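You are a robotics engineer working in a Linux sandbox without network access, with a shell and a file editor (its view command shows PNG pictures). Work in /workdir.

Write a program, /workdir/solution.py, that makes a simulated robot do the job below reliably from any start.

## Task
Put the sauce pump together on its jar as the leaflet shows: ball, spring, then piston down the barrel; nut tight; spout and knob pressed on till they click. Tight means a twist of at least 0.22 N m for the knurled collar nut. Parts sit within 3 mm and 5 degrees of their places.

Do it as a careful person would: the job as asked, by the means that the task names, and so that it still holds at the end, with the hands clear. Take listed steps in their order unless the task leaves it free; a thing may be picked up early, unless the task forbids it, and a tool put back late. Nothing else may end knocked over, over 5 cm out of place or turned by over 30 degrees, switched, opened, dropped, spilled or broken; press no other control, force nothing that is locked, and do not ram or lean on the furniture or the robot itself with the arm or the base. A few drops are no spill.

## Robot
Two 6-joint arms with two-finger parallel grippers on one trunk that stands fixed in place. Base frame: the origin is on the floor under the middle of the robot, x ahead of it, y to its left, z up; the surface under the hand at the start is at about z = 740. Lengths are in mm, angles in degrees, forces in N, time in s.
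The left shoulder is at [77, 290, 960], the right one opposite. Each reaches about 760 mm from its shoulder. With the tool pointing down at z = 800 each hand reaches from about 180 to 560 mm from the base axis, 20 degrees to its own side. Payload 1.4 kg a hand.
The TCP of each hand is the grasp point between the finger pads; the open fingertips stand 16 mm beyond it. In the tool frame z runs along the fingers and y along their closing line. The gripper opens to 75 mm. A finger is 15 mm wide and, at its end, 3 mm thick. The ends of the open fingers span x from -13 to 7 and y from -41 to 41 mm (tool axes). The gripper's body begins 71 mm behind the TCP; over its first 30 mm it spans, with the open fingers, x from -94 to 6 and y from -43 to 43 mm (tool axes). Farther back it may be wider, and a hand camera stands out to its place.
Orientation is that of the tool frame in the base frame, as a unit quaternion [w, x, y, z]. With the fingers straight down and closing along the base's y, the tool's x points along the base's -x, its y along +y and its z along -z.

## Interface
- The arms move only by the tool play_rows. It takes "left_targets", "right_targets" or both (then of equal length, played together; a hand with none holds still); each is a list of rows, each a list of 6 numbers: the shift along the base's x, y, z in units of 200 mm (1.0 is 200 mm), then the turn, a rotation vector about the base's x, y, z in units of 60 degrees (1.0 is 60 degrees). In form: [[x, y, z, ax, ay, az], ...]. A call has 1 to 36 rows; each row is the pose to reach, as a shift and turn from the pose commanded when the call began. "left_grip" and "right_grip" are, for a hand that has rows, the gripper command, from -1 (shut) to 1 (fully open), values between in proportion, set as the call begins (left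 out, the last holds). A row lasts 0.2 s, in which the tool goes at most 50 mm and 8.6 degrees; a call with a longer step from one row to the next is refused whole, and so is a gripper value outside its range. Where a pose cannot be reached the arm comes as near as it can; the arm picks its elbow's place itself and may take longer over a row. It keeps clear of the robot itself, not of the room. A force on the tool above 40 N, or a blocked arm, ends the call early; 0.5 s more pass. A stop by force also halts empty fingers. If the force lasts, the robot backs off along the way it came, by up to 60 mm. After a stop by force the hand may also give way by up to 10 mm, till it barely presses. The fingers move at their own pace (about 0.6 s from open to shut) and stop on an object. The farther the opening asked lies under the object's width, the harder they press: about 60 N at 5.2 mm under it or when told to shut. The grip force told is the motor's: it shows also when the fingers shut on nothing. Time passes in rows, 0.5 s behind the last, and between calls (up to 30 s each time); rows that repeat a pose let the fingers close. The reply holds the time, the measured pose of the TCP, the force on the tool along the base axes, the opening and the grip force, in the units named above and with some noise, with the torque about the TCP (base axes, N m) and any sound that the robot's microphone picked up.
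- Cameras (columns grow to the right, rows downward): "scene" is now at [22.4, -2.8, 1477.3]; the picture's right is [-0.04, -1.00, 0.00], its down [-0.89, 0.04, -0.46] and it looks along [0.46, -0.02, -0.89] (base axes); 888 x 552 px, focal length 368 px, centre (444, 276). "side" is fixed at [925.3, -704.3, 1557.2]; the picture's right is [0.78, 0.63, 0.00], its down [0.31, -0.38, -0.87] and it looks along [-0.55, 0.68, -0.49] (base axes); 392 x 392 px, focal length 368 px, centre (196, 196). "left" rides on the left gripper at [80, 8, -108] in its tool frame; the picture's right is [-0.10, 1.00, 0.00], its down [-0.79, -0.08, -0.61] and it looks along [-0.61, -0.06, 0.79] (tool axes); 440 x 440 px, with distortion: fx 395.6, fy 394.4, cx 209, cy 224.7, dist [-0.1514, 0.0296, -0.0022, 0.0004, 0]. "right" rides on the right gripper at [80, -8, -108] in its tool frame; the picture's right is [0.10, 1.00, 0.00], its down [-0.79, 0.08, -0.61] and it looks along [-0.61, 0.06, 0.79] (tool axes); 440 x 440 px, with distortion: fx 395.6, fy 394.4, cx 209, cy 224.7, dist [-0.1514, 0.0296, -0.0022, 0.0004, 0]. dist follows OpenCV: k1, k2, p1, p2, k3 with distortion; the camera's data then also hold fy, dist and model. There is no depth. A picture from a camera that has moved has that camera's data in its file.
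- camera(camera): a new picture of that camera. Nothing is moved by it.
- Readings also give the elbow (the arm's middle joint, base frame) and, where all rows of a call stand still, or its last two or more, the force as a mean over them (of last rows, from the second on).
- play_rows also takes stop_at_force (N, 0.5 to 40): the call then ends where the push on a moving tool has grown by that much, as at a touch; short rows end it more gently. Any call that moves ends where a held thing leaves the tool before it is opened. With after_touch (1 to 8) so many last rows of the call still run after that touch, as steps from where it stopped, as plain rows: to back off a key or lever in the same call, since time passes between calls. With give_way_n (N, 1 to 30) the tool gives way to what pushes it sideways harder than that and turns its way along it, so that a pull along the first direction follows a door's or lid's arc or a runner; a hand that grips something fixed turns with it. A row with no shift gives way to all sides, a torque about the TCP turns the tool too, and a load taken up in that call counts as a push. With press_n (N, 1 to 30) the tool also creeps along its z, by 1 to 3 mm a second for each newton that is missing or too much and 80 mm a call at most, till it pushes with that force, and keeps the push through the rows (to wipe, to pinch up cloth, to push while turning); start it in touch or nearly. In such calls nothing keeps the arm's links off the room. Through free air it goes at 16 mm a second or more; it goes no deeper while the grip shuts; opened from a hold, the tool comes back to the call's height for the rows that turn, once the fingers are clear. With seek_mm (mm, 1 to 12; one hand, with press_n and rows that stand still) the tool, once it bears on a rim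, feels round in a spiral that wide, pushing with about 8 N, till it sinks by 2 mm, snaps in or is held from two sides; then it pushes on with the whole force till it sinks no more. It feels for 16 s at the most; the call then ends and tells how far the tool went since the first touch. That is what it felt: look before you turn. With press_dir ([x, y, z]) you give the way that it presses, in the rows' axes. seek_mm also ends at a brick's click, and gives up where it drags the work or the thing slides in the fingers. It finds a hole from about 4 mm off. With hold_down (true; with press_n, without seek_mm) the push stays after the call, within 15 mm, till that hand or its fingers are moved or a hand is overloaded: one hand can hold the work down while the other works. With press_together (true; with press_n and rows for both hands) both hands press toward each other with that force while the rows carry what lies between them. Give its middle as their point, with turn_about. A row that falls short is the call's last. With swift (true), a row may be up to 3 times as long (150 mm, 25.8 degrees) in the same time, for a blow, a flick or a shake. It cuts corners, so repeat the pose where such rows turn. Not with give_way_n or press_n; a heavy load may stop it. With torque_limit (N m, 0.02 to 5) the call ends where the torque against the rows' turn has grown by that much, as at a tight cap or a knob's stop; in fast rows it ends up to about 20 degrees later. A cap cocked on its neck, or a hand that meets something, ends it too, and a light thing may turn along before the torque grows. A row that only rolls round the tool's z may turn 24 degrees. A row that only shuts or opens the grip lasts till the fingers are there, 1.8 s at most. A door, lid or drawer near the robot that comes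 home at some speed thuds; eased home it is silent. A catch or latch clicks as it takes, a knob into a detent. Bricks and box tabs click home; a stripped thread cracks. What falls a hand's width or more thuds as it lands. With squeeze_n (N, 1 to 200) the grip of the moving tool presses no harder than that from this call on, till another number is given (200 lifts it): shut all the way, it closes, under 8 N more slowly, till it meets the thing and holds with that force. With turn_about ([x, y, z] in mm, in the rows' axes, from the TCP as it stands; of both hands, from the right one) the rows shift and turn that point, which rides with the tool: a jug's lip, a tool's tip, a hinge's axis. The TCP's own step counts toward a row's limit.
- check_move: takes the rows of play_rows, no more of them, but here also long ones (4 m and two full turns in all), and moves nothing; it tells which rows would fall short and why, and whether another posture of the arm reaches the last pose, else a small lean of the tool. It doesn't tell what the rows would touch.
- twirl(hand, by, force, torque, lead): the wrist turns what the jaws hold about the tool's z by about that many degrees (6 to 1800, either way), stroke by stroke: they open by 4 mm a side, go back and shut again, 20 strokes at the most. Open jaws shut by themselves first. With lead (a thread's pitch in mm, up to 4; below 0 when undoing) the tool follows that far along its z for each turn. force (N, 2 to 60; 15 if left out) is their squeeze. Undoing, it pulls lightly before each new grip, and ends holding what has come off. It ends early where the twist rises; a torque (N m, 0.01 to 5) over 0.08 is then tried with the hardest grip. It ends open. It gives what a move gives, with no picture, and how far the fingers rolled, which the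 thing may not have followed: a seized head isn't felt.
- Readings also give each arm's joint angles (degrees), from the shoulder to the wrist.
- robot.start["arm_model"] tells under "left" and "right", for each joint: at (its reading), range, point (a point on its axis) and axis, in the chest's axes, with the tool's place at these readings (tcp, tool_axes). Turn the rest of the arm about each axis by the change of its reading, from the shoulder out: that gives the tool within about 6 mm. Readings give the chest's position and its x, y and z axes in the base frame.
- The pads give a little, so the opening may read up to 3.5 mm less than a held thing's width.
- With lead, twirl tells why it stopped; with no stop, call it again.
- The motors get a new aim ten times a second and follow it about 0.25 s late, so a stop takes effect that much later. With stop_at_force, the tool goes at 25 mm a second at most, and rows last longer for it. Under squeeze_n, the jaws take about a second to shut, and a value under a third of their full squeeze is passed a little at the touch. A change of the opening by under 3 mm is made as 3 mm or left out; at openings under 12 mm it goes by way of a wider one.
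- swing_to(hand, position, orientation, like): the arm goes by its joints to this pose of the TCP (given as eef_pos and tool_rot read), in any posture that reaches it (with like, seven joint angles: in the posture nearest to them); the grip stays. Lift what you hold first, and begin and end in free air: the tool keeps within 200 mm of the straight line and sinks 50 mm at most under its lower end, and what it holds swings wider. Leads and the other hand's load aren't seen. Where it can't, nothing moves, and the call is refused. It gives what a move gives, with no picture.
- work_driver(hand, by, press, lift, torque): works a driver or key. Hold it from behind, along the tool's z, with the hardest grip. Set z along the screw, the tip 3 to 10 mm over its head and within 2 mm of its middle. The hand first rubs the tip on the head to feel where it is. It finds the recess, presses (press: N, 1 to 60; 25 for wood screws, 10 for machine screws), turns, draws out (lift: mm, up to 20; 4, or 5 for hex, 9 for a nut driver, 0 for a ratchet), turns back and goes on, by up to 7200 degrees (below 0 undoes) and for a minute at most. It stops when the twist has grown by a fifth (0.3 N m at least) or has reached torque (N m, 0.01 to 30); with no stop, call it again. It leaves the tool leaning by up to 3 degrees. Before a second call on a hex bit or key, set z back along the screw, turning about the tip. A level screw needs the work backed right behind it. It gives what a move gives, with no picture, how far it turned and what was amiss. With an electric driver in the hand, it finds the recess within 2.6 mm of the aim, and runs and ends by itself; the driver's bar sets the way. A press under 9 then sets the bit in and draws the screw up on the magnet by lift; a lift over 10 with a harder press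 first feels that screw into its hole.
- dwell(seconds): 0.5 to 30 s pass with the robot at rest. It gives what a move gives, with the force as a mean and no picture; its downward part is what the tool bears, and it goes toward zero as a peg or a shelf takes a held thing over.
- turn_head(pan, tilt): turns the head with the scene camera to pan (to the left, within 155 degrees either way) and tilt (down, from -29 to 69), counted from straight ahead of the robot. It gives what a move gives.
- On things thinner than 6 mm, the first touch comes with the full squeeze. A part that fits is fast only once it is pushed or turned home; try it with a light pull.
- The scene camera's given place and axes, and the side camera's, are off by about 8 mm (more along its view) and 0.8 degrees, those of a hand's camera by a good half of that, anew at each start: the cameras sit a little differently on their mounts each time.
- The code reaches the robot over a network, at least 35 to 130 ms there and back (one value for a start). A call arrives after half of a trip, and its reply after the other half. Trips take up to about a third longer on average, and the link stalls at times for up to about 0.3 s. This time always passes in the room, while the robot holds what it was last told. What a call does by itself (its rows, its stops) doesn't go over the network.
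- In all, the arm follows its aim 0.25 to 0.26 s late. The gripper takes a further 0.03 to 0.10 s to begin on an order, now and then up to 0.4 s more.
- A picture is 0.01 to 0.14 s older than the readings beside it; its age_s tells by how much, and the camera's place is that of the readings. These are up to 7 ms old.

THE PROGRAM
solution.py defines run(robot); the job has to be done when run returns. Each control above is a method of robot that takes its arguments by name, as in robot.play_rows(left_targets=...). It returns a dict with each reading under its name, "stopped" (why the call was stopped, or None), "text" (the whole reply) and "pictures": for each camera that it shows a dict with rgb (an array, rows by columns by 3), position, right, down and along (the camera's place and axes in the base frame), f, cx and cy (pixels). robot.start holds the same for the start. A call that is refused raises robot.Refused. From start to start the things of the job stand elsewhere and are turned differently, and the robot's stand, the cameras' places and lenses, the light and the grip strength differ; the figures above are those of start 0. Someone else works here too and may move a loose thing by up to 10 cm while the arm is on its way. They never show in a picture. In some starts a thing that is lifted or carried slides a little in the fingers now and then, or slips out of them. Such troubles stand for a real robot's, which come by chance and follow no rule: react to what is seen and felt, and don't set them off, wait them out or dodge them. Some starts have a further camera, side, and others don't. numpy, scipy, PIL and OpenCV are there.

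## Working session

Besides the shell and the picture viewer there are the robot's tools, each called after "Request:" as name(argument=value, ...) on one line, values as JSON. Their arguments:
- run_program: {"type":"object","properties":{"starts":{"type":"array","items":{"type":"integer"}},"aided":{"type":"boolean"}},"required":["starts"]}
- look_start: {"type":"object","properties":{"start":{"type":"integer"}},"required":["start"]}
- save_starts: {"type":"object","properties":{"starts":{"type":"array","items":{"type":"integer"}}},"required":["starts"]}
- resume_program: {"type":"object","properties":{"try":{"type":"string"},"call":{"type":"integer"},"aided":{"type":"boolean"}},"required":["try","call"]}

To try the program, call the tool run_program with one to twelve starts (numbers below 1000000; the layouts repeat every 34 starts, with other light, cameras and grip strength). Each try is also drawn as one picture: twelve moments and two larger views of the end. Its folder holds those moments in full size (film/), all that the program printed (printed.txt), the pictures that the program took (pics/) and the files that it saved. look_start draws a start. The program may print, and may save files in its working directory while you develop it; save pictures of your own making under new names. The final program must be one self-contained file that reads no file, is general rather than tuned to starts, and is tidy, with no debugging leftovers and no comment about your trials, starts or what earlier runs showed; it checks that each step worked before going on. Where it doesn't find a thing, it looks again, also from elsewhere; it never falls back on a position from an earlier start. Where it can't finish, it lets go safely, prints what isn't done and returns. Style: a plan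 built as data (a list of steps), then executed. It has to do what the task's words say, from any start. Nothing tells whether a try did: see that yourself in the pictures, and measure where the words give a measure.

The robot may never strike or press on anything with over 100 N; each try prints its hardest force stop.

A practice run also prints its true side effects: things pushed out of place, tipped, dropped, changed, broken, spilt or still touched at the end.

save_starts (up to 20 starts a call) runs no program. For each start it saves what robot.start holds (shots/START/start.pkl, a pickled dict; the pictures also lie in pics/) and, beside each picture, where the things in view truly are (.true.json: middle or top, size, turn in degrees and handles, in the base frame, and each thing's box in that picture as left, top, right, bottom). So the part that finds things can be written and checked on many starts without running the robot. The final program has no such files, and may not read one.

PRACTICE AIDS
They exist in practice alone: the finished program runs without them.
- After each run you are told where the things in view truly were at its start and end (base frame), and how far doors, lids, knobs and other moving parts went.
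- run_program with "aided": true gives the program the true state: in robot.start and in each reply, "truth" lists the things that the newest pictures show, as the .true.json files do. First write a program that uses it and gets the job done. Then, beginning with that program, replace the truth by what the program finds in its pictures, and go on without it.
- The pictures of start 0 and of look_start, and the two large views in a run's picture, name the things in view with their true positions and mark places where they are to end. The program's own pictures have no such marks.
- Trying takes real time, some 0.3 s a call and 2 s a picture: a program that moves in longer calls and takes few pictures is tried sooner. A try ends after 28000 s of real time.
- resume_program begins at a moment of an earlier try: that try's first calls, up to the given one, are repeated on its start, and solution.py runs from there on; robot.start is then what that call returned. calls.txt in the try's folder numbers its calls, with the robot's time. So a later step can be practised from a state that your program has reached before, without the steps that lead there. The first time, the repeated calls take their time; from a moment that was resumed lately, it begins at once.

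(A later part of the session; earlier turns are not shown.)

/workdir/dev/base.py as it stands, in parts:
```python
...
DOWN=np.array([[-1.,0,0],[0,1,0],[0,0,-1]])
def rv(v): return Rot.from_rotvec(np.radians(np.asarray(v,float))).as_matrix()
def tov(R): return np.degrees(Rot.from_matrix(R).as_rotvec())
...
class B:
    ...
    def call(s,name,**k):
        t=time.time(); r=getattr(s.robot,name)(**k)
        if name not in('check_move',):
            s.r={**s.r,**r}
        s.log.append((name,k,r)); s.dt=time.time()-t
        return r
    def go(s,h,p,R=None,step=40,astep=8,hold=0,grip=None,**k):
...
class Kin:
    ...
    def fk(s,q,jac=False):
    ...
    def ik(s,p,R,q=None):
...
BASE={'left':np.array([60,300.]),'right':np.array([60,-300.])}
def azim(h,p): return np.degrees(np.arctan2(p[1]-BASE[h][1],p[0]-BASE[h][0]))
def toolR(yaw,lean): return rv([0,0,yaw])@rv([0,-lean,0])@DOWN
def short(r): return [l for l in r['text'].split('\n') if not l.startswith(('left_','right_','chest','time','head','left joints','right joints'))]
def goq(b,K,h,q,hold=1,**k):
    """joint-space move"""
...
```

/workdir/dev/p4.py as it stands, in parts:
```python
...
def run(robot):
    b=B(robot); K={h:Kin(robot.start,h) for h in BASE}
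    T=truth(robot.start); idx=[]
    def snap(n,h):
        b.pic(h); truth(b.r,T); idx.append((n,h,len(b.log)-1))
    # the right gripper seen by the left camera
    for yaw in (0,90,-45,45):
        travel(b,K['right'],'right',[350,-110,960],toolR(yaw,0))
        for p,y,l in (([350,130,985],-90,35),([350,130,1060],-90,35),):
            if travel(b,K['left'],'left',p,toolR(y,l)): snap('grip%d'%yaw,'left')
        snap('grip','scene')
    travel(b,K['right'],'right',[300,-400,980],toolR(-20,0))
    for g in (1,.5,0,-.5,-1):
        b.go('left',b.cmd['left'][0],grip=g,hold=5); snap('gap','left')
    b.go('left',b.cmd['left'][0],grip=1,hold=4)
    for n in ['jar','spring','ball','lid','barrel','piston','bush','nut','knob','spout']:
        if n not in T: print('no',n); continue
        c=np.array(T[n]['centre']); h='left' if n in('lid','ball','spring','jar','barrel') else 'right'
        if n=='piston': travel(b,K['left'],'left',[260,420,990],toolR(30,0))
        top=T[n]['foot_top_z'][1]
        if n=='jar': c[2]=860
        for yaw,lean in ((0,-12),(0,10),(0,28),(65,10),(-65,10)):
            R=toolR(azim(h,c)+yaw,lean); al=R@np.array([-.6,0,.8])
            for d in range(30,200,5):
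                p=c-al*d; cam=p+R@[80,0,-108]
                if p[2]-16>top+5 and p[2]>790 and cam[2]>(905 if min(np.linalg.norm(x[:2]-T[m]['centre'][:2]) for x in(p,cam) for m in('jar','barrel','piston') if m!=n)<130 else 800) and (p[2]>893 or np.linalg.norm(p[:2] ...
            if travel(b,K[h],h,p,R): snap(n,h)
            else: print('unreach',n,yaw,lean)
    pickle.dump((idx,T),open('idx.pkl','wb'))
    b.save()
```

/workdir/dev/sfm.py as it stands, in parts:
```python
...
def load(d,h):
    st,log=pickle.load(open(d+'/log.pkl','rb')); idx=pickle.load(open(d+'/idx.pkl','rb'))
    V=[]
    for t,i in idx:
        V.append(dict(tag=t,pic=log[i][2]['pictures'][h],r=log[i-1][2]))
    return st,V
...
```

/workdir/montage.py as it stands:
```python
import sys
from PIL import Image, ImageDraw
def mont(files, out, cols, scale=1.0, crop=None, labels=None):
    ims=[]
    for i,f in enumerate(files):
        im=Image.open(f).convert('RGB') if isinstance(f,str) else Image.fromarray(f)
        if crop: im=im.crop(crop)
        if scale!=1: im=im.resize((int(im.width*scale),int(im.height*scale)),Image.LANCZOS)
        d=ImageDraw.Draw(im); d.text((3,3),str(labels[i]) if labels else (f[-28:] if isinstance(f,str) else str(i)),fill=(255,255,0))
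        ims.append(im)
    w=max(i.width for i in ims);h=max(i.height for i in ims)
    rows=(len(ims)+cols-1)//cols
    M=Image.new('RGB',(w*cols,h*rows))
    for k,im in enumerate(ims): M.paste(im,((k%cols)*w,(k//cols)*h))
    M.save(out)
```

View /workdir/v/a.png

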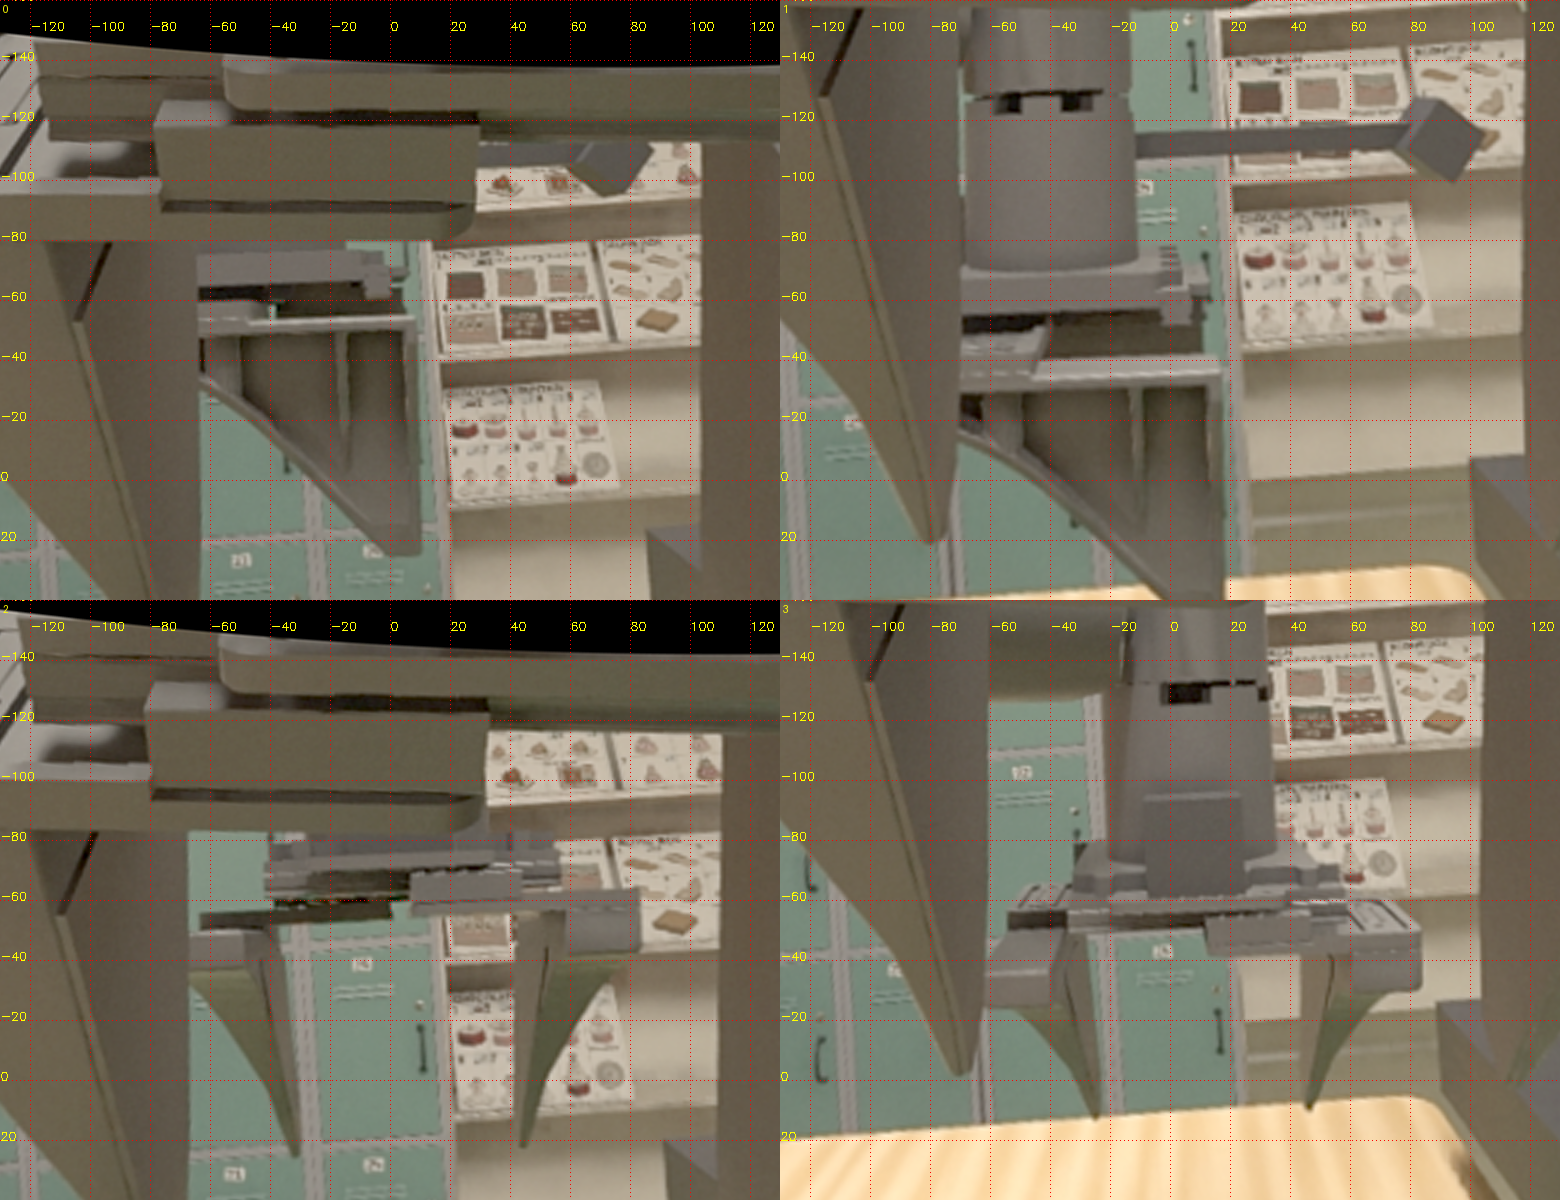

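```bash
cd /workdir
python3 - <<'E'
import sys; sys.path.insert(0,'/workdir/dev')
from base import *
import collections
A=collections.defaultdict(list)
for i in range(34):
    st=pickle.load(open(f'/workdir/shots/{i}/start.pkl','rb'))
    for h in BASE:
        K=Kin(st,h); q=np.array([0,0,90,90,90,0.]); p,R,J=K.fk(q,True)
        Rm=np.eye(3); t=np.zeros(3); ax=[];pt=[]
        for a,pp,d in zip(K.ax,K.pt,np.radians(q-K.at)):
            ax.append(Rm@a); pt.append(Rm@pp+t); M=cv2.Rodrigues(a*d)[0]; t=t+Rm@(pp-M@pp); Rm=Rm@M
        A[h].append(np.vstack([pt,p,np.array(ax)*100,R*100]))
    if i<34: print(i,list(st['pictures']),[st['pictures'][c]['f'] for c in st['pictures']],st['pictures']['left']['dist'][:2],st['pictures']['scene']['position'],st['pictures']['scene']['rgb'].shape) if i%3==0 else 0
for h in BASE: print(np.c_[np.mean(A[h],0),np.std(A[h],0)])
E
sed -i "s/'left joints','right joints'/'left joints','right joints','stops so far'/" dev/base.py
python3 - <<'E'
s=open('/workdir/dev/p4.py').read()
a=s.index("    # the right gripper"); b=s.index("    for n in ['jar'")
s=s[:a]+"""    for h in BASE:
      for g in (1,.5,0,-.5,-1,1):
        b.go(h,b.cmd[h][0],grip=g,hold=5); snap('gap',h)
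"""+s[b:]
s=s.replace("p[2]-16>top+5","p[2]-16>top+3").replace("<130 else","<150 else").replace(">130)",">185)")
s=s.replace("'spring','ball','lid','barrel','piston','bush'","'spring','ball','lid','barrel','bush','piston'").replace("'spring','jar','barrel')","'spring','jar','barrel','bush')")
open('/workdir/dev/p4.py','w').write(s)
E
cat dev/base.py dev/p4.py > solution.py
```

```text
0 ['scene', 'right', 'left', 'side'] [368.3, 395.6, 395.6, 367.6] [-0.15  0.03] [  22.4   -2.8 1477.3] (552, 888, 3)
3 ['scene', 'right', 'left', 'side'] [387.3, 395.6, 395.6, 388.5] [-0.15  0.03] [  20.9   10.5 1476. ] (552, 888, 3)
6 ['scene', 'right', 'left', 'side'] [403.3, 395.6, 395.6, 371.2] [-0.15  0.03] [  19.1    5.3 1474.7] (552, 888, 3)
9 ['scene', 'right', 'left', 'side'] [372.2, 395.6, 395.6, 361.1] [-0.15  0.03] [  26.     5.7 1480.7] (552, 888, 3)
12 ['scene', 'right', 'left', 'side'] [417.8, 395.6, 395.6, 264.5] [-0.15  0.03] [  25.9   10.8 1481.2] (552, 888, 3)
15 ['scene', 'right', 'left', 'side'] [404.8, 395.6, 395.6, 328.5] [-0.15  0.03] [  16.4   24.9 1476.2] (552, 888, 3)
18 ['scene', 'right', 'left', 'side'] [456.7, 395.6, 395.6, 345.4] [-0.15  0.03] [  34.6  -15.9 1491.9] (552, 888, 3)
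21 ['scene', 'right', 'left', 'side'] [341.9, 395.6, 395.6, 363.2] [-0.15  0.03] [   8.    25.5 1470.4] (552, 888, 3)
24 ['scene', 'right', 'left', 'side'] [458.9, 395.6, 395.6, 261.8] [-0.15  0.03] [  23.8  -12.  1479.5] (552, 888, 3)
27 ['scene', 'right', 'left', 'side'] [359.3, 395.6, 395.6, 341.0] [-0.15  0.03] [  17.7    8.4 1473.8] (552, 888, 3)
30 ['scene', 'right', 'left', 'side'] [362.4, 395.6, 395.6, 332.7] [-0.15  0.03] [  20.8   11.8 1476.8] (552, 888, 3)
33 ['scene', 'right', 'left', 'side'] [442.0, 395.6, 395.6, 488.1] [-0.15  0.03] [  24.9    6.2 1479.9] (552, 888, 3)
[[  59.97  300.    919.11    0.12    0.09    0.1 ]
 [  79.97  299.98  960.01    0.12    0.09    0.1 ]
 [  79.97  299.97 1224.01    0.13    0.09    0.1 ]
 [ 324.97  300.01 1284.01    0.12    0.1     0.11]
 [ 364.48  300.05 1210.01    0.12    0.1     0.11]
 [ 324.97  300.05 1174.71    0.13    0.1     0.1 ]
 [ 280.96  300.02 1043.71    0.13    0.1     0.1 ]
 [   0.      0.   -100.      0.      0.      0.  ]
 [  -0.02  100.      0.      0.02    0.      0.  ]
 [  -0.02  100.      0.      0.02    0.      0.  ]
 [  -0.02  100.     -0.      0.02    0.      0.  ]
 [ 100.      0.02   -0.      0.      0.02    0.01]
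 [   0.      0.    100.      0.01    0.01    0.  ]
 [-100.     -0.02   -0.      0.      0.02    0.01]
 [  -0.02  100.     -0.      0.02    0.      0.01]
 [   0.     -0.   -100.      0.01    0.01    0.  ]]
[[  60.07 -300.    919.11    0.12    0.09    0.1 ]
 [  80.07 -299.98  960.01    0.12    0.09    0.1 ]
 [  80.07 -299.97 1224.01    0.12    0.09    0.1 ]
 [ 325.08 -299.93 1284.02    0.12    0.1     0.11]
 [ 364.57 -299.95 1210.01    0.12    0.1     0.1 ]
 [ 325.07 -299.95 1174.72    0.12    0.09    0.11]
 [ 281.07 -299.96 1043.71    0.12    0.09    0.1 ]
 [   0.      0.    100.      0.      0.      0.  ]
 [  -0.02  100.      0.      0.02    0.      0.  ]
 [  -0.02  100.      0.      0.02    0.      0.  ]
 [  -0.02  100.     -0.      0.02    0.      0.  ]
 [-100.     -0.02   -0.      0.      0.02    0.01]
 [   0.      0.   -100.      0.01    0.01    0.  ]
 [-100.     -0.02    0.      0.      0.02    0.01]
 [  -0.02  100.      0.      0.02    0.      0.01]
 [  -0.      0.   -100.      0.01    0.01    0.  ]]
```

Request:
run_program(starts=[2,15], aided=true)

```text
start 2: the program ran to its end; ended at 261 s after 200 calls; force stops 0; side effects: none; picture: runs/008_start2/film.png
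truly, at the start (base frame, mm): sauce pump jar middle [298.0, 121.0, 810.0], turned -17.0 degrees; pump lid middle [478.0, 456.0, 766.0], turned -99.0 degrees; pump barrel middle [220.0, 304.0, 805.0], turned -90.0 degrees; steel valve ball middle [278.0, 283.0, 772.0], turned -87.0 degrees; pump spring middle [328.0, 328.0, 782.0], turned -166.0 degrees; pump piston middle [373.0, -1.0, 793.0], turned 114.0 degrees; yellow guide bush middle [475.0, 149.0, 762.0], turned 178.0 degrees; knurled collar nut middle [257.0, -120.0, 765.0], turned 65.0 degrees; pump spout middle [431.0, -195.0, 779.0], turned -67.0 degrees; brown pump knob middle [335.0, -111.0, 760.0], turned -151.0 degrees; green pump board middle [365.0, 127.0, 759.0], turned -87.0 degrees; sauce pump leaflet middle [718.0, 399.0, 873.0], turned -77.0 degrees
truly, at the end (base frame, mm): sauce pump jar middle [298.0, 121.0, 810.0], turned -17.0 degrees; pump lid middle [478.0, 456.0, 766.0], turned -99.0 degrees; pump barrel middle [198.0, 295.0, 764.0], turned -76.0 degrees; steel valve ball middle [278.0, 283.0, 772.0], turned -87.0 degrees; pump spring middle [328.0, 328.0, 782.0], turned -165.0 degrees; pump piston middle [373.0, -1.0, 793.0], turned 114.0 degrees; yellow guide bush middle [475.0, 149.0, 762.0], turned 178.0 degrees; knurled collar nut middle [257.0, -120.0, 765.0], turned 65.0 degrees; pump spout middle [431.0, -195.0, 779.0], turned -67.0 degrees; brown pump knob middle [335.0, -111.0, 760.0], turned -151.0 degrees; green pump board middle [365.0, 127.0, 759.0], turned -87.0 degrees
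SHORT ["left hand out of reach, approached as far as the arm can: row 2 (row 2: the arm would meet the robot's body; short by 13.0 mm and 3.0 degrees)"] None
unreach spring 0 28
SHORT ["left hand out of reach, approached as far as the arm can: row 1 (row 1: the arm would meet the robot's body; short by 36.0 mm and 0.0 degrees)"] None
unreach ball 0 10
unreach ball 0 28
SHORT ["left hand out of reach, approached as far as the arm can: row 1 (row 1: the arm would meet the robot's body; short by 8.0 mm and 0.0 degrees)"] None
unreach barrel 0 -12
SHORT ["left hand out of reach, approached as far as the arm can: row 2 (row 2: the arm would meet the robot's body; short by 16.0 mm and 8.0 degrees)"] None
unreach barrel 0 10
unreach barrel 0 28
unreach barrel 65 10
SHORT ["left hand out of reach, approached as far as the arm can: row 6 (row 6: the arm would meet the robot's body; short by 5.0 mm and 7.0 degrees)"] None
unreach barrel -65 10
unreach piston 0 -12
SHORT ["right hand out of reach, approached as far as the arm can: row 3 (row 3: the arm would meet the robot's body; short by 4.0 mm and 2.0 degrees)"] None
unreach nut 0 28
SHORT ["right hand out of reach, approached as far as the arm can: row 4 (row 4: the arm would meet the robot's body; short by 14.0 mm and 0.0 degrees)"] None
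unreach knob 0 28

start 15: the program ran to its end; ended at 275 s after 201 calls; force stops 0; side effects: none; picture: runs/008_start15/film.png
truly, at the start (base frame, mm): sauce pump jar middle [430.0, 116.0, 810.0], turned 180.0 degrees; pump lid middle [376.0, 522.0, 766.0], turned -169.0 degrees; pump barrel middle [221.0, 226.0, 805.0], turned 39.0 degrees; steel valve ball middle [260.0, 306.0, 772.0], turned -87.0 degrees; pump spring middle [483.0, 318.0, 782.0], turned 108.0 degrees; pump piston middle [471.0, -68.0, 793.0], turned 145.0 degrees; yellow guide bush middle [317.0, 285.0, 762.0], turned -151.0 degrees; knurled collar nut middle [221.0, -133.0, 765.0], turned -143.0 degrees; pump spout middle [419.0, -169.0, 779.0], turned -67.0 degrees; brown pump knob middle [457.0, -230.0, 760.0], turned -87.0 degrees; green pump board middle [349.0, 151.0, 759.0], turned -87.0 degrees
truly, at the end (base frame, mm): sauce pump jar middle [430.0, 116.0, 810.0], turned 180.0 degrees; pump lid middle [376.0, 522.0, 766.0], turned -169.0 degrees; pump barrel middle [221.0, 226.0, 805.0], turned 39.0 degrees; steel valve ball middle [260.0, 306.0, 772.0], turned -87.0 degrees; pump spring middle [483.0, 318.0, 782.0], turned 108.0 degrees; pump piston middle [471.0, -68.0, 793.0], turned 145.0 degrees; yellow guide bush middle [317.0, 285.0, 762.0], turned -151.0 degrees; knurled collar nut middle [221.0, -133.0, 765.0], turned -143.0 degrees; pump spout middle [419.0, -169.0, 779.0], turned -67.0 degrees; brown pump knob middle [457.0, -230.0, 760.0], turned -87.0 degrees; green pump board middle [349.0, 151.0, 759.0], turned -87.0 degrees
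unreach jar 0 -12
SHORT ["left hand out of reach, approached as far as the arm can: row 1 (row 1: the arm would meet the robot's body; short by 37.0 mm and 0.0 degrees)"] None
unreach ball 0 10
unreach ball 0 28
SHORT ["left hand out of reach, approached as far as the arm can: row 2 (row 2: the arm would meet the robot's body; short by 5.0 mm and 2.0 degrees)"] None
unreach barrel 0 10
unreach barrel 0 28
SHORT ["left hand out of reach, approached as far as the arm can: row 2 (row 2: the arm would meet the robot's body; short by 14.0 mm and 2.0 degrees)"] None
unreach bush 0 28
unreach piston 0 -12
SHORT ["right hand out of reach, approached as far as the arm can: row 3 (row 3: the arm would meet the robot's body; short by 23.0 mm and 0.0 degrees)"] None
unreach nut 0 10
SHORT ["right hand out of reach, approached as far as the arm can: row 2 (row 2: the arm would meet the robot's body; short by 7.0 mm and 3.0 degrees)"] None
unreach nut 0 28
SHORT ["right hand out of reach, approached as far as the arm can: row 4 (row 4: the arm would meet the robot's body; short by 5.0 mm and 0.0 degrees)"] None
unreach nut 65 10
SHORT ["right hand out of reach, approached as far as the arm can: row 3 (row 3: the arm would meet the robot's body; short by 15.0 mm and 0.0 degrees)"] None
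unreach nut -65 10
```

```bash
cd /workdir; python3 - <<'E'
import sys; sys.path.insert(0,'/workdir/dev')
from base import *
from montage import *
ims=[];lab=[]
for d in ('008_start2','008_start15'):
  st,log=pickle.load(open(f'/workdir/runs/{d}/log.pkl','rb'))
  idx,T=pickle.load(open(f'/workdir/runs/{d}/idx.pkl','rb'))
  print(d,[(n,i) for n,h,i in idx])
  for n,h,i in idx:
    if n not in('bush','spout','knob','spring'): continue
    im=log[i][2]['pictures'][h]['rgb'][::-1,::-1]
    im=(255*(im/255.)**.7).astype(np.uint8)
    ims.append(cv2.resize(im[110:330,120:340] if n!='spout' else im[50:390,50:390],(330,330),interpolation=cv2.INTER_CUBIC)); lab.append(f'{d[9:]}:{i} {n}')
mont(ims[:30],'v/a.png',6,1,None,lab)
E
cat > dev/p5.py <<'E'
def run(robot):
    b=B(robot); rs=np.random.RandomState(int(robot.start['left_eef_pos'][0]*10)); out=[]
    h='left'; K=Kin(robot.start,h)
    goq(b,K,'left',K.ik(np.array([360,300,960.]),toolR(0,0))[0])
    goq(b,Kin(robot.start,'right'),'right',Kin(robot.start,'right').ik(np.array([260,-550,980.]),toolR(-50,0))[0])
    p0,R0=b.cmd[h]
    while len(out)<400:
        p=np.array([rs.uniform(160,330),rs.uniform(-50,520),rs.uniform(750,1020)])
        R=rv([0,0,azim(h,p)+rs.uniform(-115,115)*(rs.rand()<.7)])@rv([rs.uniform(-25,25)*(rs.rand()<.3),-rs.uniform(-25,45),0])@DOWN
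        q,e=K.ik(p,R)
        if e>.5: continue
        a=np.radians(azim(h,p)); far=np.array([60+400*np.cos(a*.6),300+400*np.sin(a*.6),p[2]])
        if K.ik(far,R)[1]>.5: continue
        P=[(far,R)]+[(far+(p-far)*t,R) for t in np.linspace(0,1,30)[1:]]
        r=b.call('check_move',left_targets=[[float(x) for x in np.r_[(p-p0)/200,tov(R@R0.T)/60]] for p,R in P])
        out.append((P,r['text']))
        if len(out)<4: print(r)
    pickle.dump((robot.start['arm_model'],out),open('chk.pkl','wb'))
E
cat dev/base.py dev/p5.py > solution.py
```

```text
008_start2 [('gap', 1), ('gap', 3), ('gap', 5), ('gap', 7), ('gap', 9), ('gap', 11), ('gap', 13), ('gap', 15), ('gap', 17), ('gap', 19), ('gap', 21), ('gap', 23), ('jar', 27), ('jar', 31), ('jar', 35), ('jar', 39), ('jar', 43), ('spring', 47), ('spring', 51), ('spring', 57), ('spring', 61), ('ball', 65), ('ball', 72), ('ball', 76), ('lid', 80), ('lid', 84), ('lid', 88), ('lid', 92), ('lid', 96), ('bush', 107), ('bush', 111), ('bush', 115), ('bush', 119), ('bush', 123), ('piston', 130), ('piston', 134), ('piston', 138), ('piston', 142), ('nut', 146), ('nut', 150), ('nut', 156), ('nut', 160), ('knob', 164), ('knob', 168), ('knob', 175), ('knob', 179), ('spout', 183), ('spout', 187), ('spout', 191), ('spout', 195), ('spout', 199)]
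008_start15 [('gap', 1), ('gap', 3), ('gap', 5), ('gap', 7), ('gap', 9), ('gap', 11), ('gap', 13), ('gap', 15), ('gap', 17), ('gap', 19), ('gap', 21), ('gap', 23), ('jar', 27), ('jar', 31), ('jar', 35), ('jar', 39), ('spring', 43), ('spring', 47), ('spring', 51), ('spring', 55), ('spring', 59), ('ball', 63), ('ball', 70), ('ball', 74), ('lid', 78), ('lid', 82), ('lid', 86), ('lid', 90), ('lid', 94), ('barrel', 98), ('barrel', 104), ('barrel', 108), ('bush', 112), ('bush', 116), ('bush', 122), ('bush', 126), ('piston', 133), ('piston', 137), ('piston', 141), ('piston', 145), ('nut', 149), ('knob', 164), ('knob', 168), ('knob', 172), ('knob', 176), ('knob', 180), ('spout', 184), ('spout', 188), ('spout', 192), ('spout', 196), ('spout', 200)]
```

View /workdir/v/a.png

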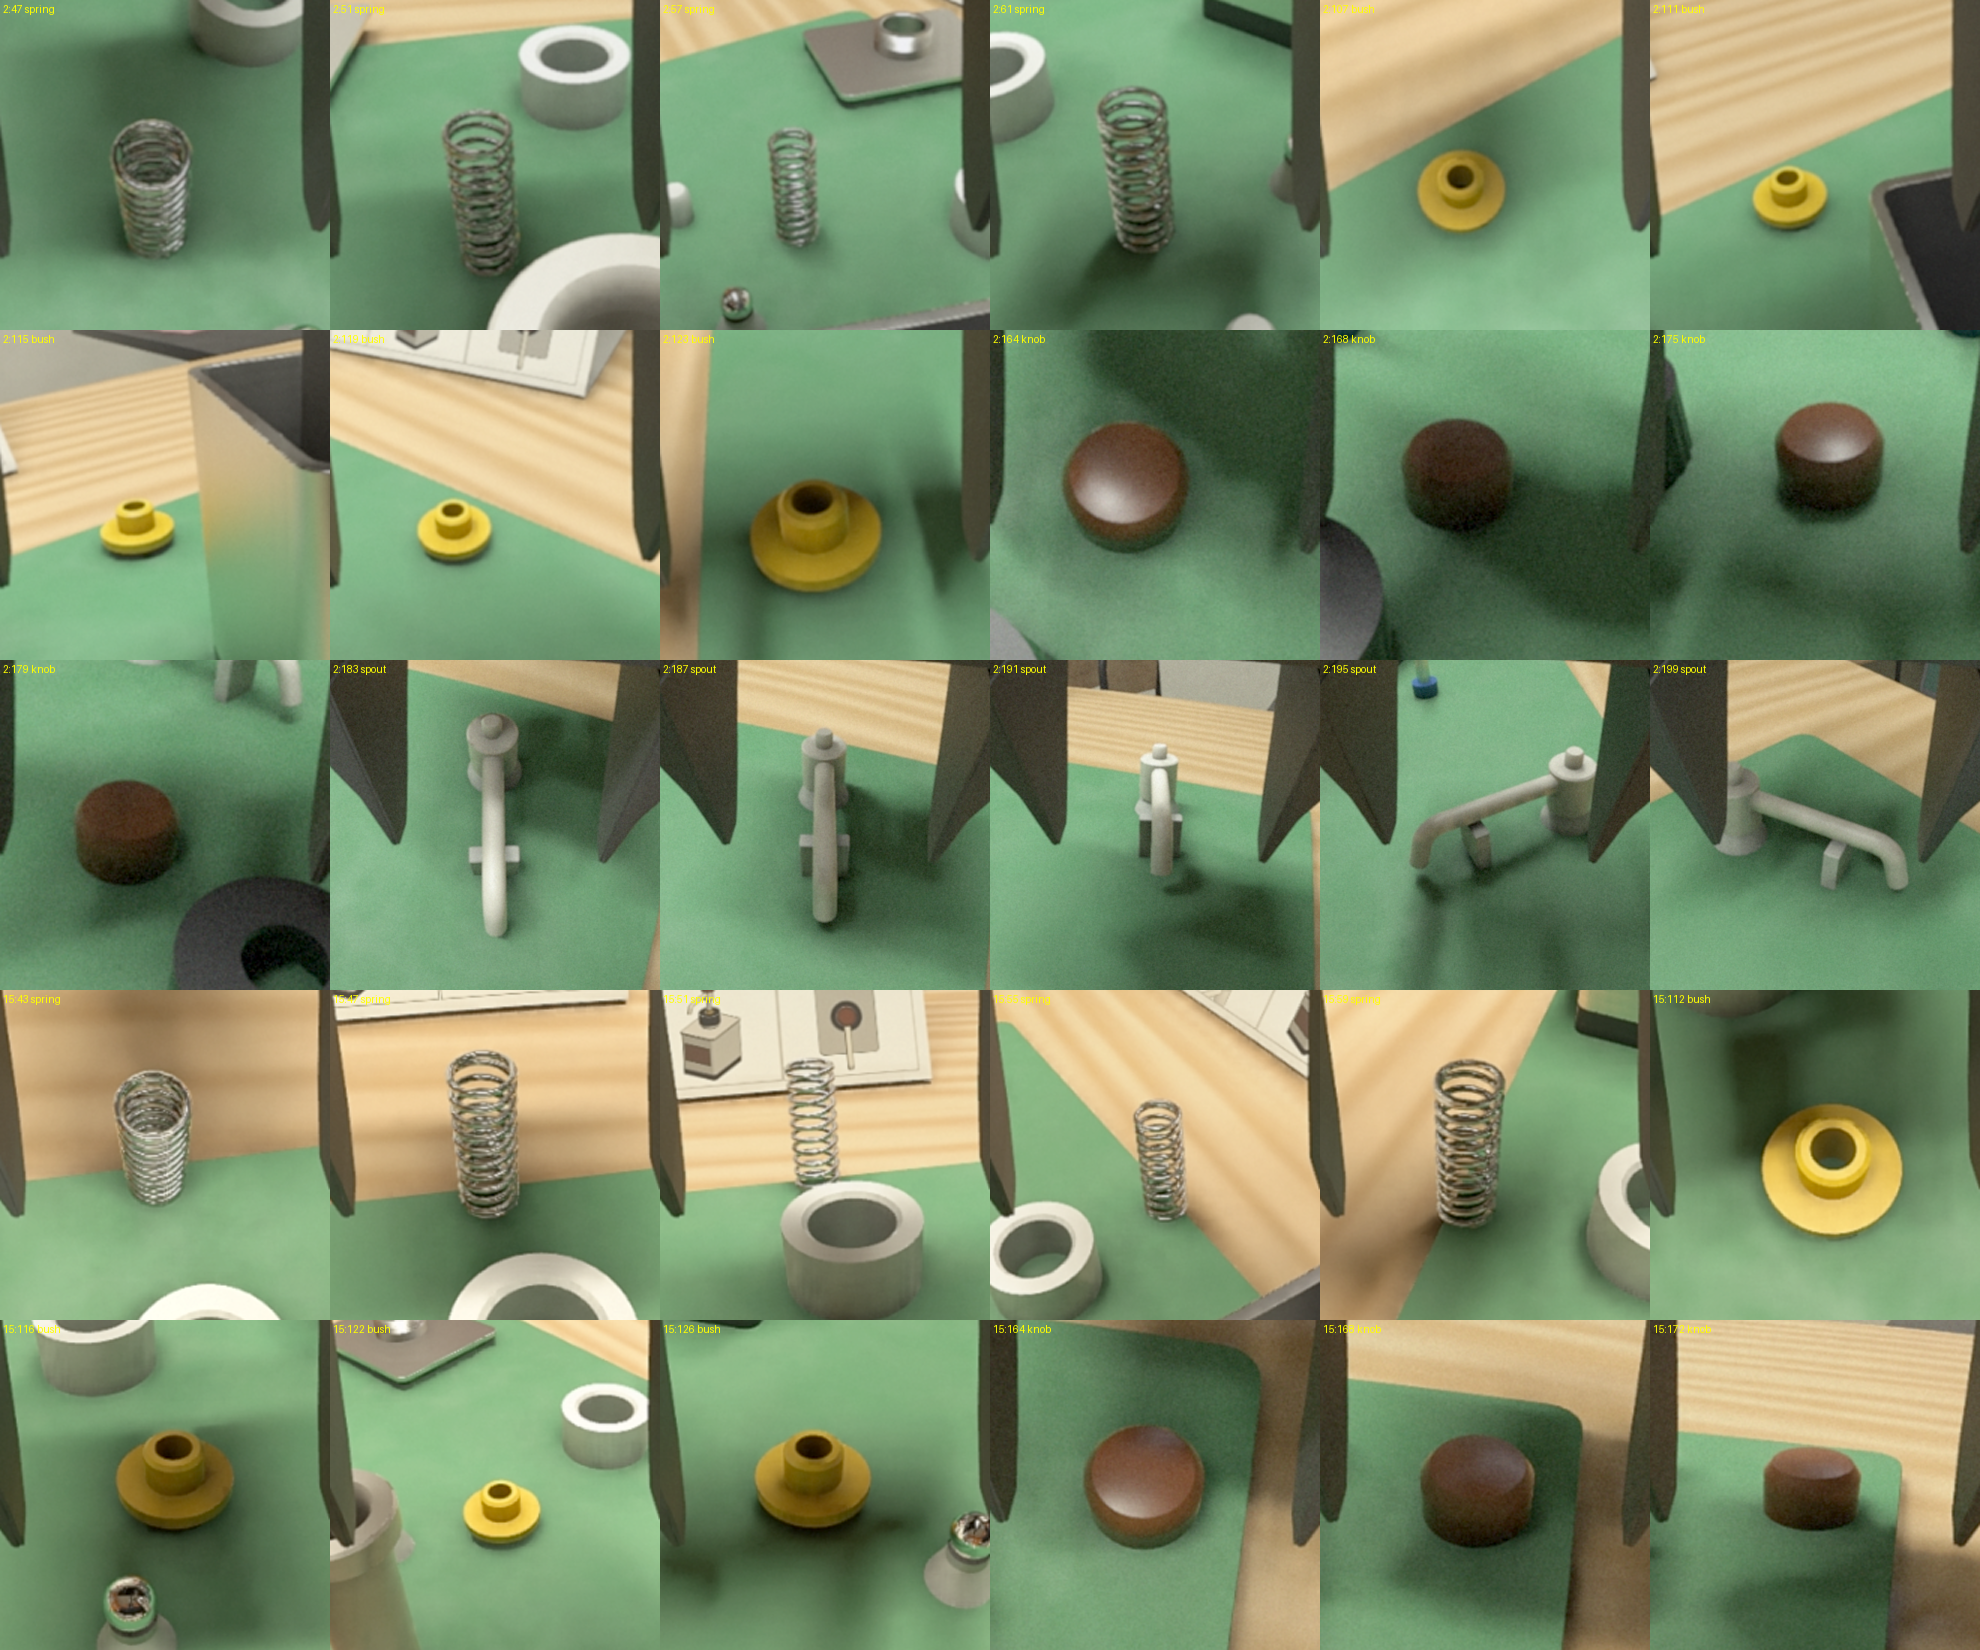

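Request:
run_program(starts=[3], aided=true)

```text
start 3: the program ran to its end; ended at 37 s after 402 calls; force stops 0; side effects: none; picture: runs/009_start3/film.png
truly, at the start (base frame, mm): sauce pump jar middle [432.0, 63.0, 810.0], turned 80.0 degrees; pump lid middle [440.0, 449.0, 766.0], turned -30.0 degrees; pump barrel middle [273.0, 308.0, 805.0], turned 137.0 degrees; steel valve ball middle [286.0, 253.0, 772.0], turned -90.0 degrees; pump spring middle [307.0, 450.0, 782.0], turned 59.0 degrees; pump piston middle [224.0, 31.0, 793.0], turned 101.0 degrees; yellow guide bush middle [242.0, -45.0, 762.0], turned -172.0 degrees; knurled collar nut middle [358.0, -139.0, 765.0], turned 54.0 degrees; pump spout middle [417.0, -231.0, 779.0], turned -70.0 degrees; brown pump knob middle [318.0, -225.0, 760.0], turned -91.0 degrees; green pump board middle [366.0, 94.0, 759.0], turned -90.0 degrees; sauce pump leaflet middle [709.0, 294.0, 873.0], turned -75.0 degrees
truly, at the end (base frame, mm): sauce pump jar middle [432.0, 63.0, 810.0], turned 80.0 degrees; pump lid middle [440.0, 449.0, 766.0], turned -30.0 degrees; pump barrel middle [273.0, 308.0, 805.0], turned 137.0 degrees; steel valve ball middle [286.0, 253.0, 772.0], turned -90.0 degrees; pump spring middle [307.0, 450.0, 782.0], turned 59.0 degrees; pump piston middle [224.0, 31.0, 793.0], turned 101.0 degrees; yellow guide bush middle [242.0, -45.0, 762.0], turned -172.0 degrees; knurled collar nut middle [358.0, -139.0, 765.0], turned 54.0 degrees; pump spout middle [417.0, -231.0, 779.0], turned -70.0 degrees; brown pump knob middle [318.0, -225.0, 760.0], turned -91.0 degrees; green pump board middle [366.0, 94.0, 759.0], turned -90.0 degrees; sauce pump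 leaflet middle [709.0, 294.0, 873.0], turned -75.0 degrees
aw': 54.0, 'tilt': 0, 'foot_top_z': [750.0, 781.0]}, {'name': 'pump spout', 'centre': [417.0, -231.0, 779.0], 'size': [26.0, 110.0, 40.0], 'yaw': -70.0, 'tilt': 0, 'foot_top_z': [758.0, 799.0]}, {'name': 'brown pump knob', 'centre': [318.0, -225.0, 760.0], 'size': [36.0, 36.0, 20.0], 'yaw': -91.0, 'tilt': 0, 'foot_top_z': [750.0, 770.0]}, {'name': 'green pump board', 'centre': [366.0, 94.0, 759.0], 'size': [840.0, 300.0, 38.0], 'yaw': -90.0, 'tilt': 0, 'foot_top_z': [740.0, 778.0]}, {'name': 'sauce pump leaflet', 'centre': [709.0, 294.0, 873.0], 'size': [420.0, 193.0, 265.0], 'yaw': -75.0, 'tilt': 0, 'foot_top_z': [740.0, 1005.0]}], 'pictures': {}}
{'stopped': None, 'text': 'every row is in reach', 'every row is in reach': '', 'truth': [{'name': 'sauce pump jar', 'centre': [432.0, 63.0, 810.0], 'size': [100.0, 130.0, 120.0], 'yaw': 80.0, 'tilt': 0, 'foot_top_z': [750.0, 870.0]}, {'name': 'pump lid', 'centre': [440.0, 449.0, 766.0], 'size': [104.0, 134.0, 32.0], 'yaw': -30.0, 'tilt': 0, 'foot_top_z': [750.0, 782.0]}, {'name': 'pump barrel', 'centre': [273.0, 308.0, 805.0], 'size': [42.0, 42.0, 110.0], 'yaw': 137.0, 'tilt': 0, 'foot_top_z': [750.0, 860.0]}, {'name': 'steel valve ball', 'centre': [286.0, 253.0, 772.0], 'size': [15.0, 15.0, 15.0], 'yaw': -90.0, 'tilt': 0, 'foot_top_z': [765.0, 780.0]}, {'name': 'pump spring', 'centre': [307.0, 450.0, 782.0], 'size': [23.0, 22.0, 64.0], 'yaw': 59.0, 'tilt': 0, 'foot_top_z': [750.0, 814.0]}, {'name': 'pump piston', 'centre': [224.0, 31.0, 793.0], 'size': [24.0, 24.0, 87.0], 'yaw': 101.0, 'tilt': 0, 'foot_top_z': [750.0, 837.0]}, {'name': 'yellow guide bush', 'centre': [242.0, -45.0, 762.0], 'size': [41.0, 41.0, 24.0], 'yaw': -172.0, 'tilt': 0, 'foot_top_z': [750.0, 774.0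]}, {'name': 'knurled collar nut', 'centre': [358.0, -139.0, 765.0], 'size': [56.0, 56.0, 31.0], 'yaw': 54.0, 'tilt': 0, 'foot_top_z': [750.0, 781.0]}, {'name': 'pump spout', 'centre': [417.0, -231.0, 779.0], 'size': [26.0, 110.0, 40.0], 'yaw': -70.0, 'tilt': 0, 'foot_top_z': [758.0, 799.0]}, {'name': 'brown pump knob', 'centre': [318.0, -225.0, 760.0], 'size': [36.0, 36.0, 20.0], 'yaw': -91.0, 'tilt': 0, 'foot_top_z': [750.0, 770.0]}, {'name': 'green pump board', 'centre': [366.0, 94.0, 759.0], 'size': [840.0, 300.0, 38.0], 'yaw': -90.0, 'tilt': 0, 'foot_top_z': [740.0, 778.0]}, {'name': 'sauce pump leaflet', 'centre': [709.0, 294.0, 873.0], 'size': [420.0, 193.0, 265.0], 'yaw': -75.0, 'tilt': 0, 'foot_top_z': [740.0, 1005.0]}], 'pictures': {}}
```

```bash
cd /workdir; python3 - <<'E'
import sys,re; sys.path.insert(0,'/workdir/dev')
from base import *
m,out=pickle.load(open('/workdir/runs/009_start3/chk.pkl','rb'))
print([t[:330] for P,t in out if 'body' in t][0])
B_=[];ok=[]
for P,t in out:
    g=re.search(r"row (\d+): the arm would meet the robot's body; short by ([\d.]+)",t); f=re.search(r"row (\d+):",t)
    if g and g.group(1)==f.group(1) and int(g.group(1))>2: B_.append(P[int(g.group(1))-1])
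    elif not f: ok.append(P[-1])
print(len(B_),len(ok))
cam=lambda p,R:p+R@[88,8,-120]
# parts
pts={'cam':[88,8,-120],'tip+':[0,40,16],'tip-':[0,-40,16],'c1':[6,72,-60],'c2':[6,-72,-60],'c3':[-90,72,-60],'c4':[-90,-72,-60]}
def dblock(x): return np.hypot(max(x[0]-140,0),max(x[2]-890,0))
def dbase(x): return np.hypot(np.hypot(x[0]-60,x[1]-300),max(x[2]-1224,0))
rows=[]
for p,R in B_:
    d={k:(dblock(p+R@v),dbase(p+R@v)) for k,v in pts.items()}
    k=min(d,key=lambda k:d[k][0]); k2=min(d,key=lambda k:d[k][1])
    rows.append((d[k][0],k,(p+R@pts[k]).round(0),round(d[k2][1]),k2))
for r in sorted(rows,key=lambda r:r[2][2])[::3]: print('%.0f'%r[0],*r[1:],end=' | ')
print()
rows=[]
for p,R in ok:
    d={k:(dblock(p+R@v),dbase(p+R@v)) for k,v in pts.items()}
    k=min(d,key=lambda k:d[k][0]); k2=min(d,key=lambda k:d[k][1])
    rows.append((d[k][0],k,(p+R@pts[k]).round(0),round(d[k2][1]),k2))
for r in sorted(rows,key=lambda r:r[0])[:25]: print('%.0f'%r[0],*r[1:],end=' | ')
print()
for r in sorted(rows,key=lambda r:r[3])[:10]: print('%.0f'%r[0],*r[1:],end=' | ')
E
```

```text
left hand would fall short: row 22, 23, 24, 25, 26, 27, 28, 29, 30 (row 22: the arm would meet the robot's body; short by 10.0 mm and 0.0 degrees; no clear posture reaches the last pose from here; it does with the tool turned by [13.0, 21.0, 17.0] degrees about the base axes)
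67 333
11 cam [151. 137. 773.] 187 cam | 24 tip+ [164.  20. 796.] 275 c3 | 34 cam [174. 332. 814.] 119 cam | 11 c2 [151.  10. 831.] 257 cam | 9 c2 [149. 114. 843.] 174 cam | 14 c2 [154.  89. 849.] 139 cam | 23 tip+ [163. 140. 851.] 158 c1 | 22 tip+ [162. 406. 856.] 86 cam | 10 c2 [150. 352. 858.] 104 c2 | 17 c2 [157.  -2. 862.] 207 cam | 4 c2 [144. -54. 867.] 264 cam | 0 cam [ 85. 521. 869.] 144 c2 | 10 cam [150. 294. 871.] 90 cam | 9 c1 [149. 460. 874.] 67 cam | 0 cam [124.  15. 882.] 203 c1 | 0 cam [ 75. 400. 889.] 94 c2 | 20 c2 [159. 158. 895.] 98 cam | 9 c4 [119. 105. 899.] 121 c2 | 15 c3 [101. 500. 905.] 148 c1 | 89 tip+ [221. 375. 928.] 42 cam | 106 tip+ [238. 379. 930.] 53 cam | 61 tip- [122. 312. 951.] 31 c2 | 98 cam [130. 292. 988.] 70 cam | 
0 tip- [127. 151. 885.] 96 cam | 0 cam [120. 450. 873.] 162 cam | 0 tip- [121. 142. 883.] 131 c2 | 0 c1 [139. 497. 877.] 137 cam | 0 cam [ 81. 508. 885.] 177 c2 | 0 c2 [127. 108. 886.] 143 cam | 0 cam [136. -61. 879.] 273 tip+ | 0 cam [126. 304. 883.] 66 cam | 0 c3 [138. 466. 876.] 184 c3 | 0 tip- [132.  56. 874.] 209 cam | 1 c3 [141. 537. 872.] 176 c1 | 1 cam [141. 223. 890.] 112 cam | 5 cam [ 79.  67. 895.] 204 c1 | 5 cam [145. 479. 832.] 198 cam | 5 cam [141. 328. 895.] 86 cam | 7 tip+ [147. 449. 877.] 68 cam | 8 cam [132. 363. 898.] 95 cam | 9 tip+ [133. 482. 899.] 185 c1 | 9 cam [147. 416. 896.] 145 cam | 11 tip- [151. 130. 872.] 161 c2 | 12 c1 [151. 299. 894.] 91 c1 | 14 tip- [154. 454. 864.] 170 c2 | 14 c2 [154.  38. 888.] 188 cam | 14 c2 [154.   5. 808.] 226 cam | 15 tip- [133. 337. 905.] 63 c2 | 
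69 tip+ [141. 415. 959.] 25 cam | 49 tip- [143. 199. 939.] 33 cam | 81 tip+ [179. 396. 960.] 44 cam | 138 tip+ [234. 331. 992.] 44 cam | 91 tip- [150. 164. 980.] 47 cam | 100 tip- [216. 172. 954.] 50 cam | 92 tip- [213. 226. 946.] 53 cam | 67 tip+ [193. 440. 930.] 54 cam | 79 tip- [123. 234. 969.] 55 c2 | 28 tip+ [154. 279. 914.] 59 c1 | 
```

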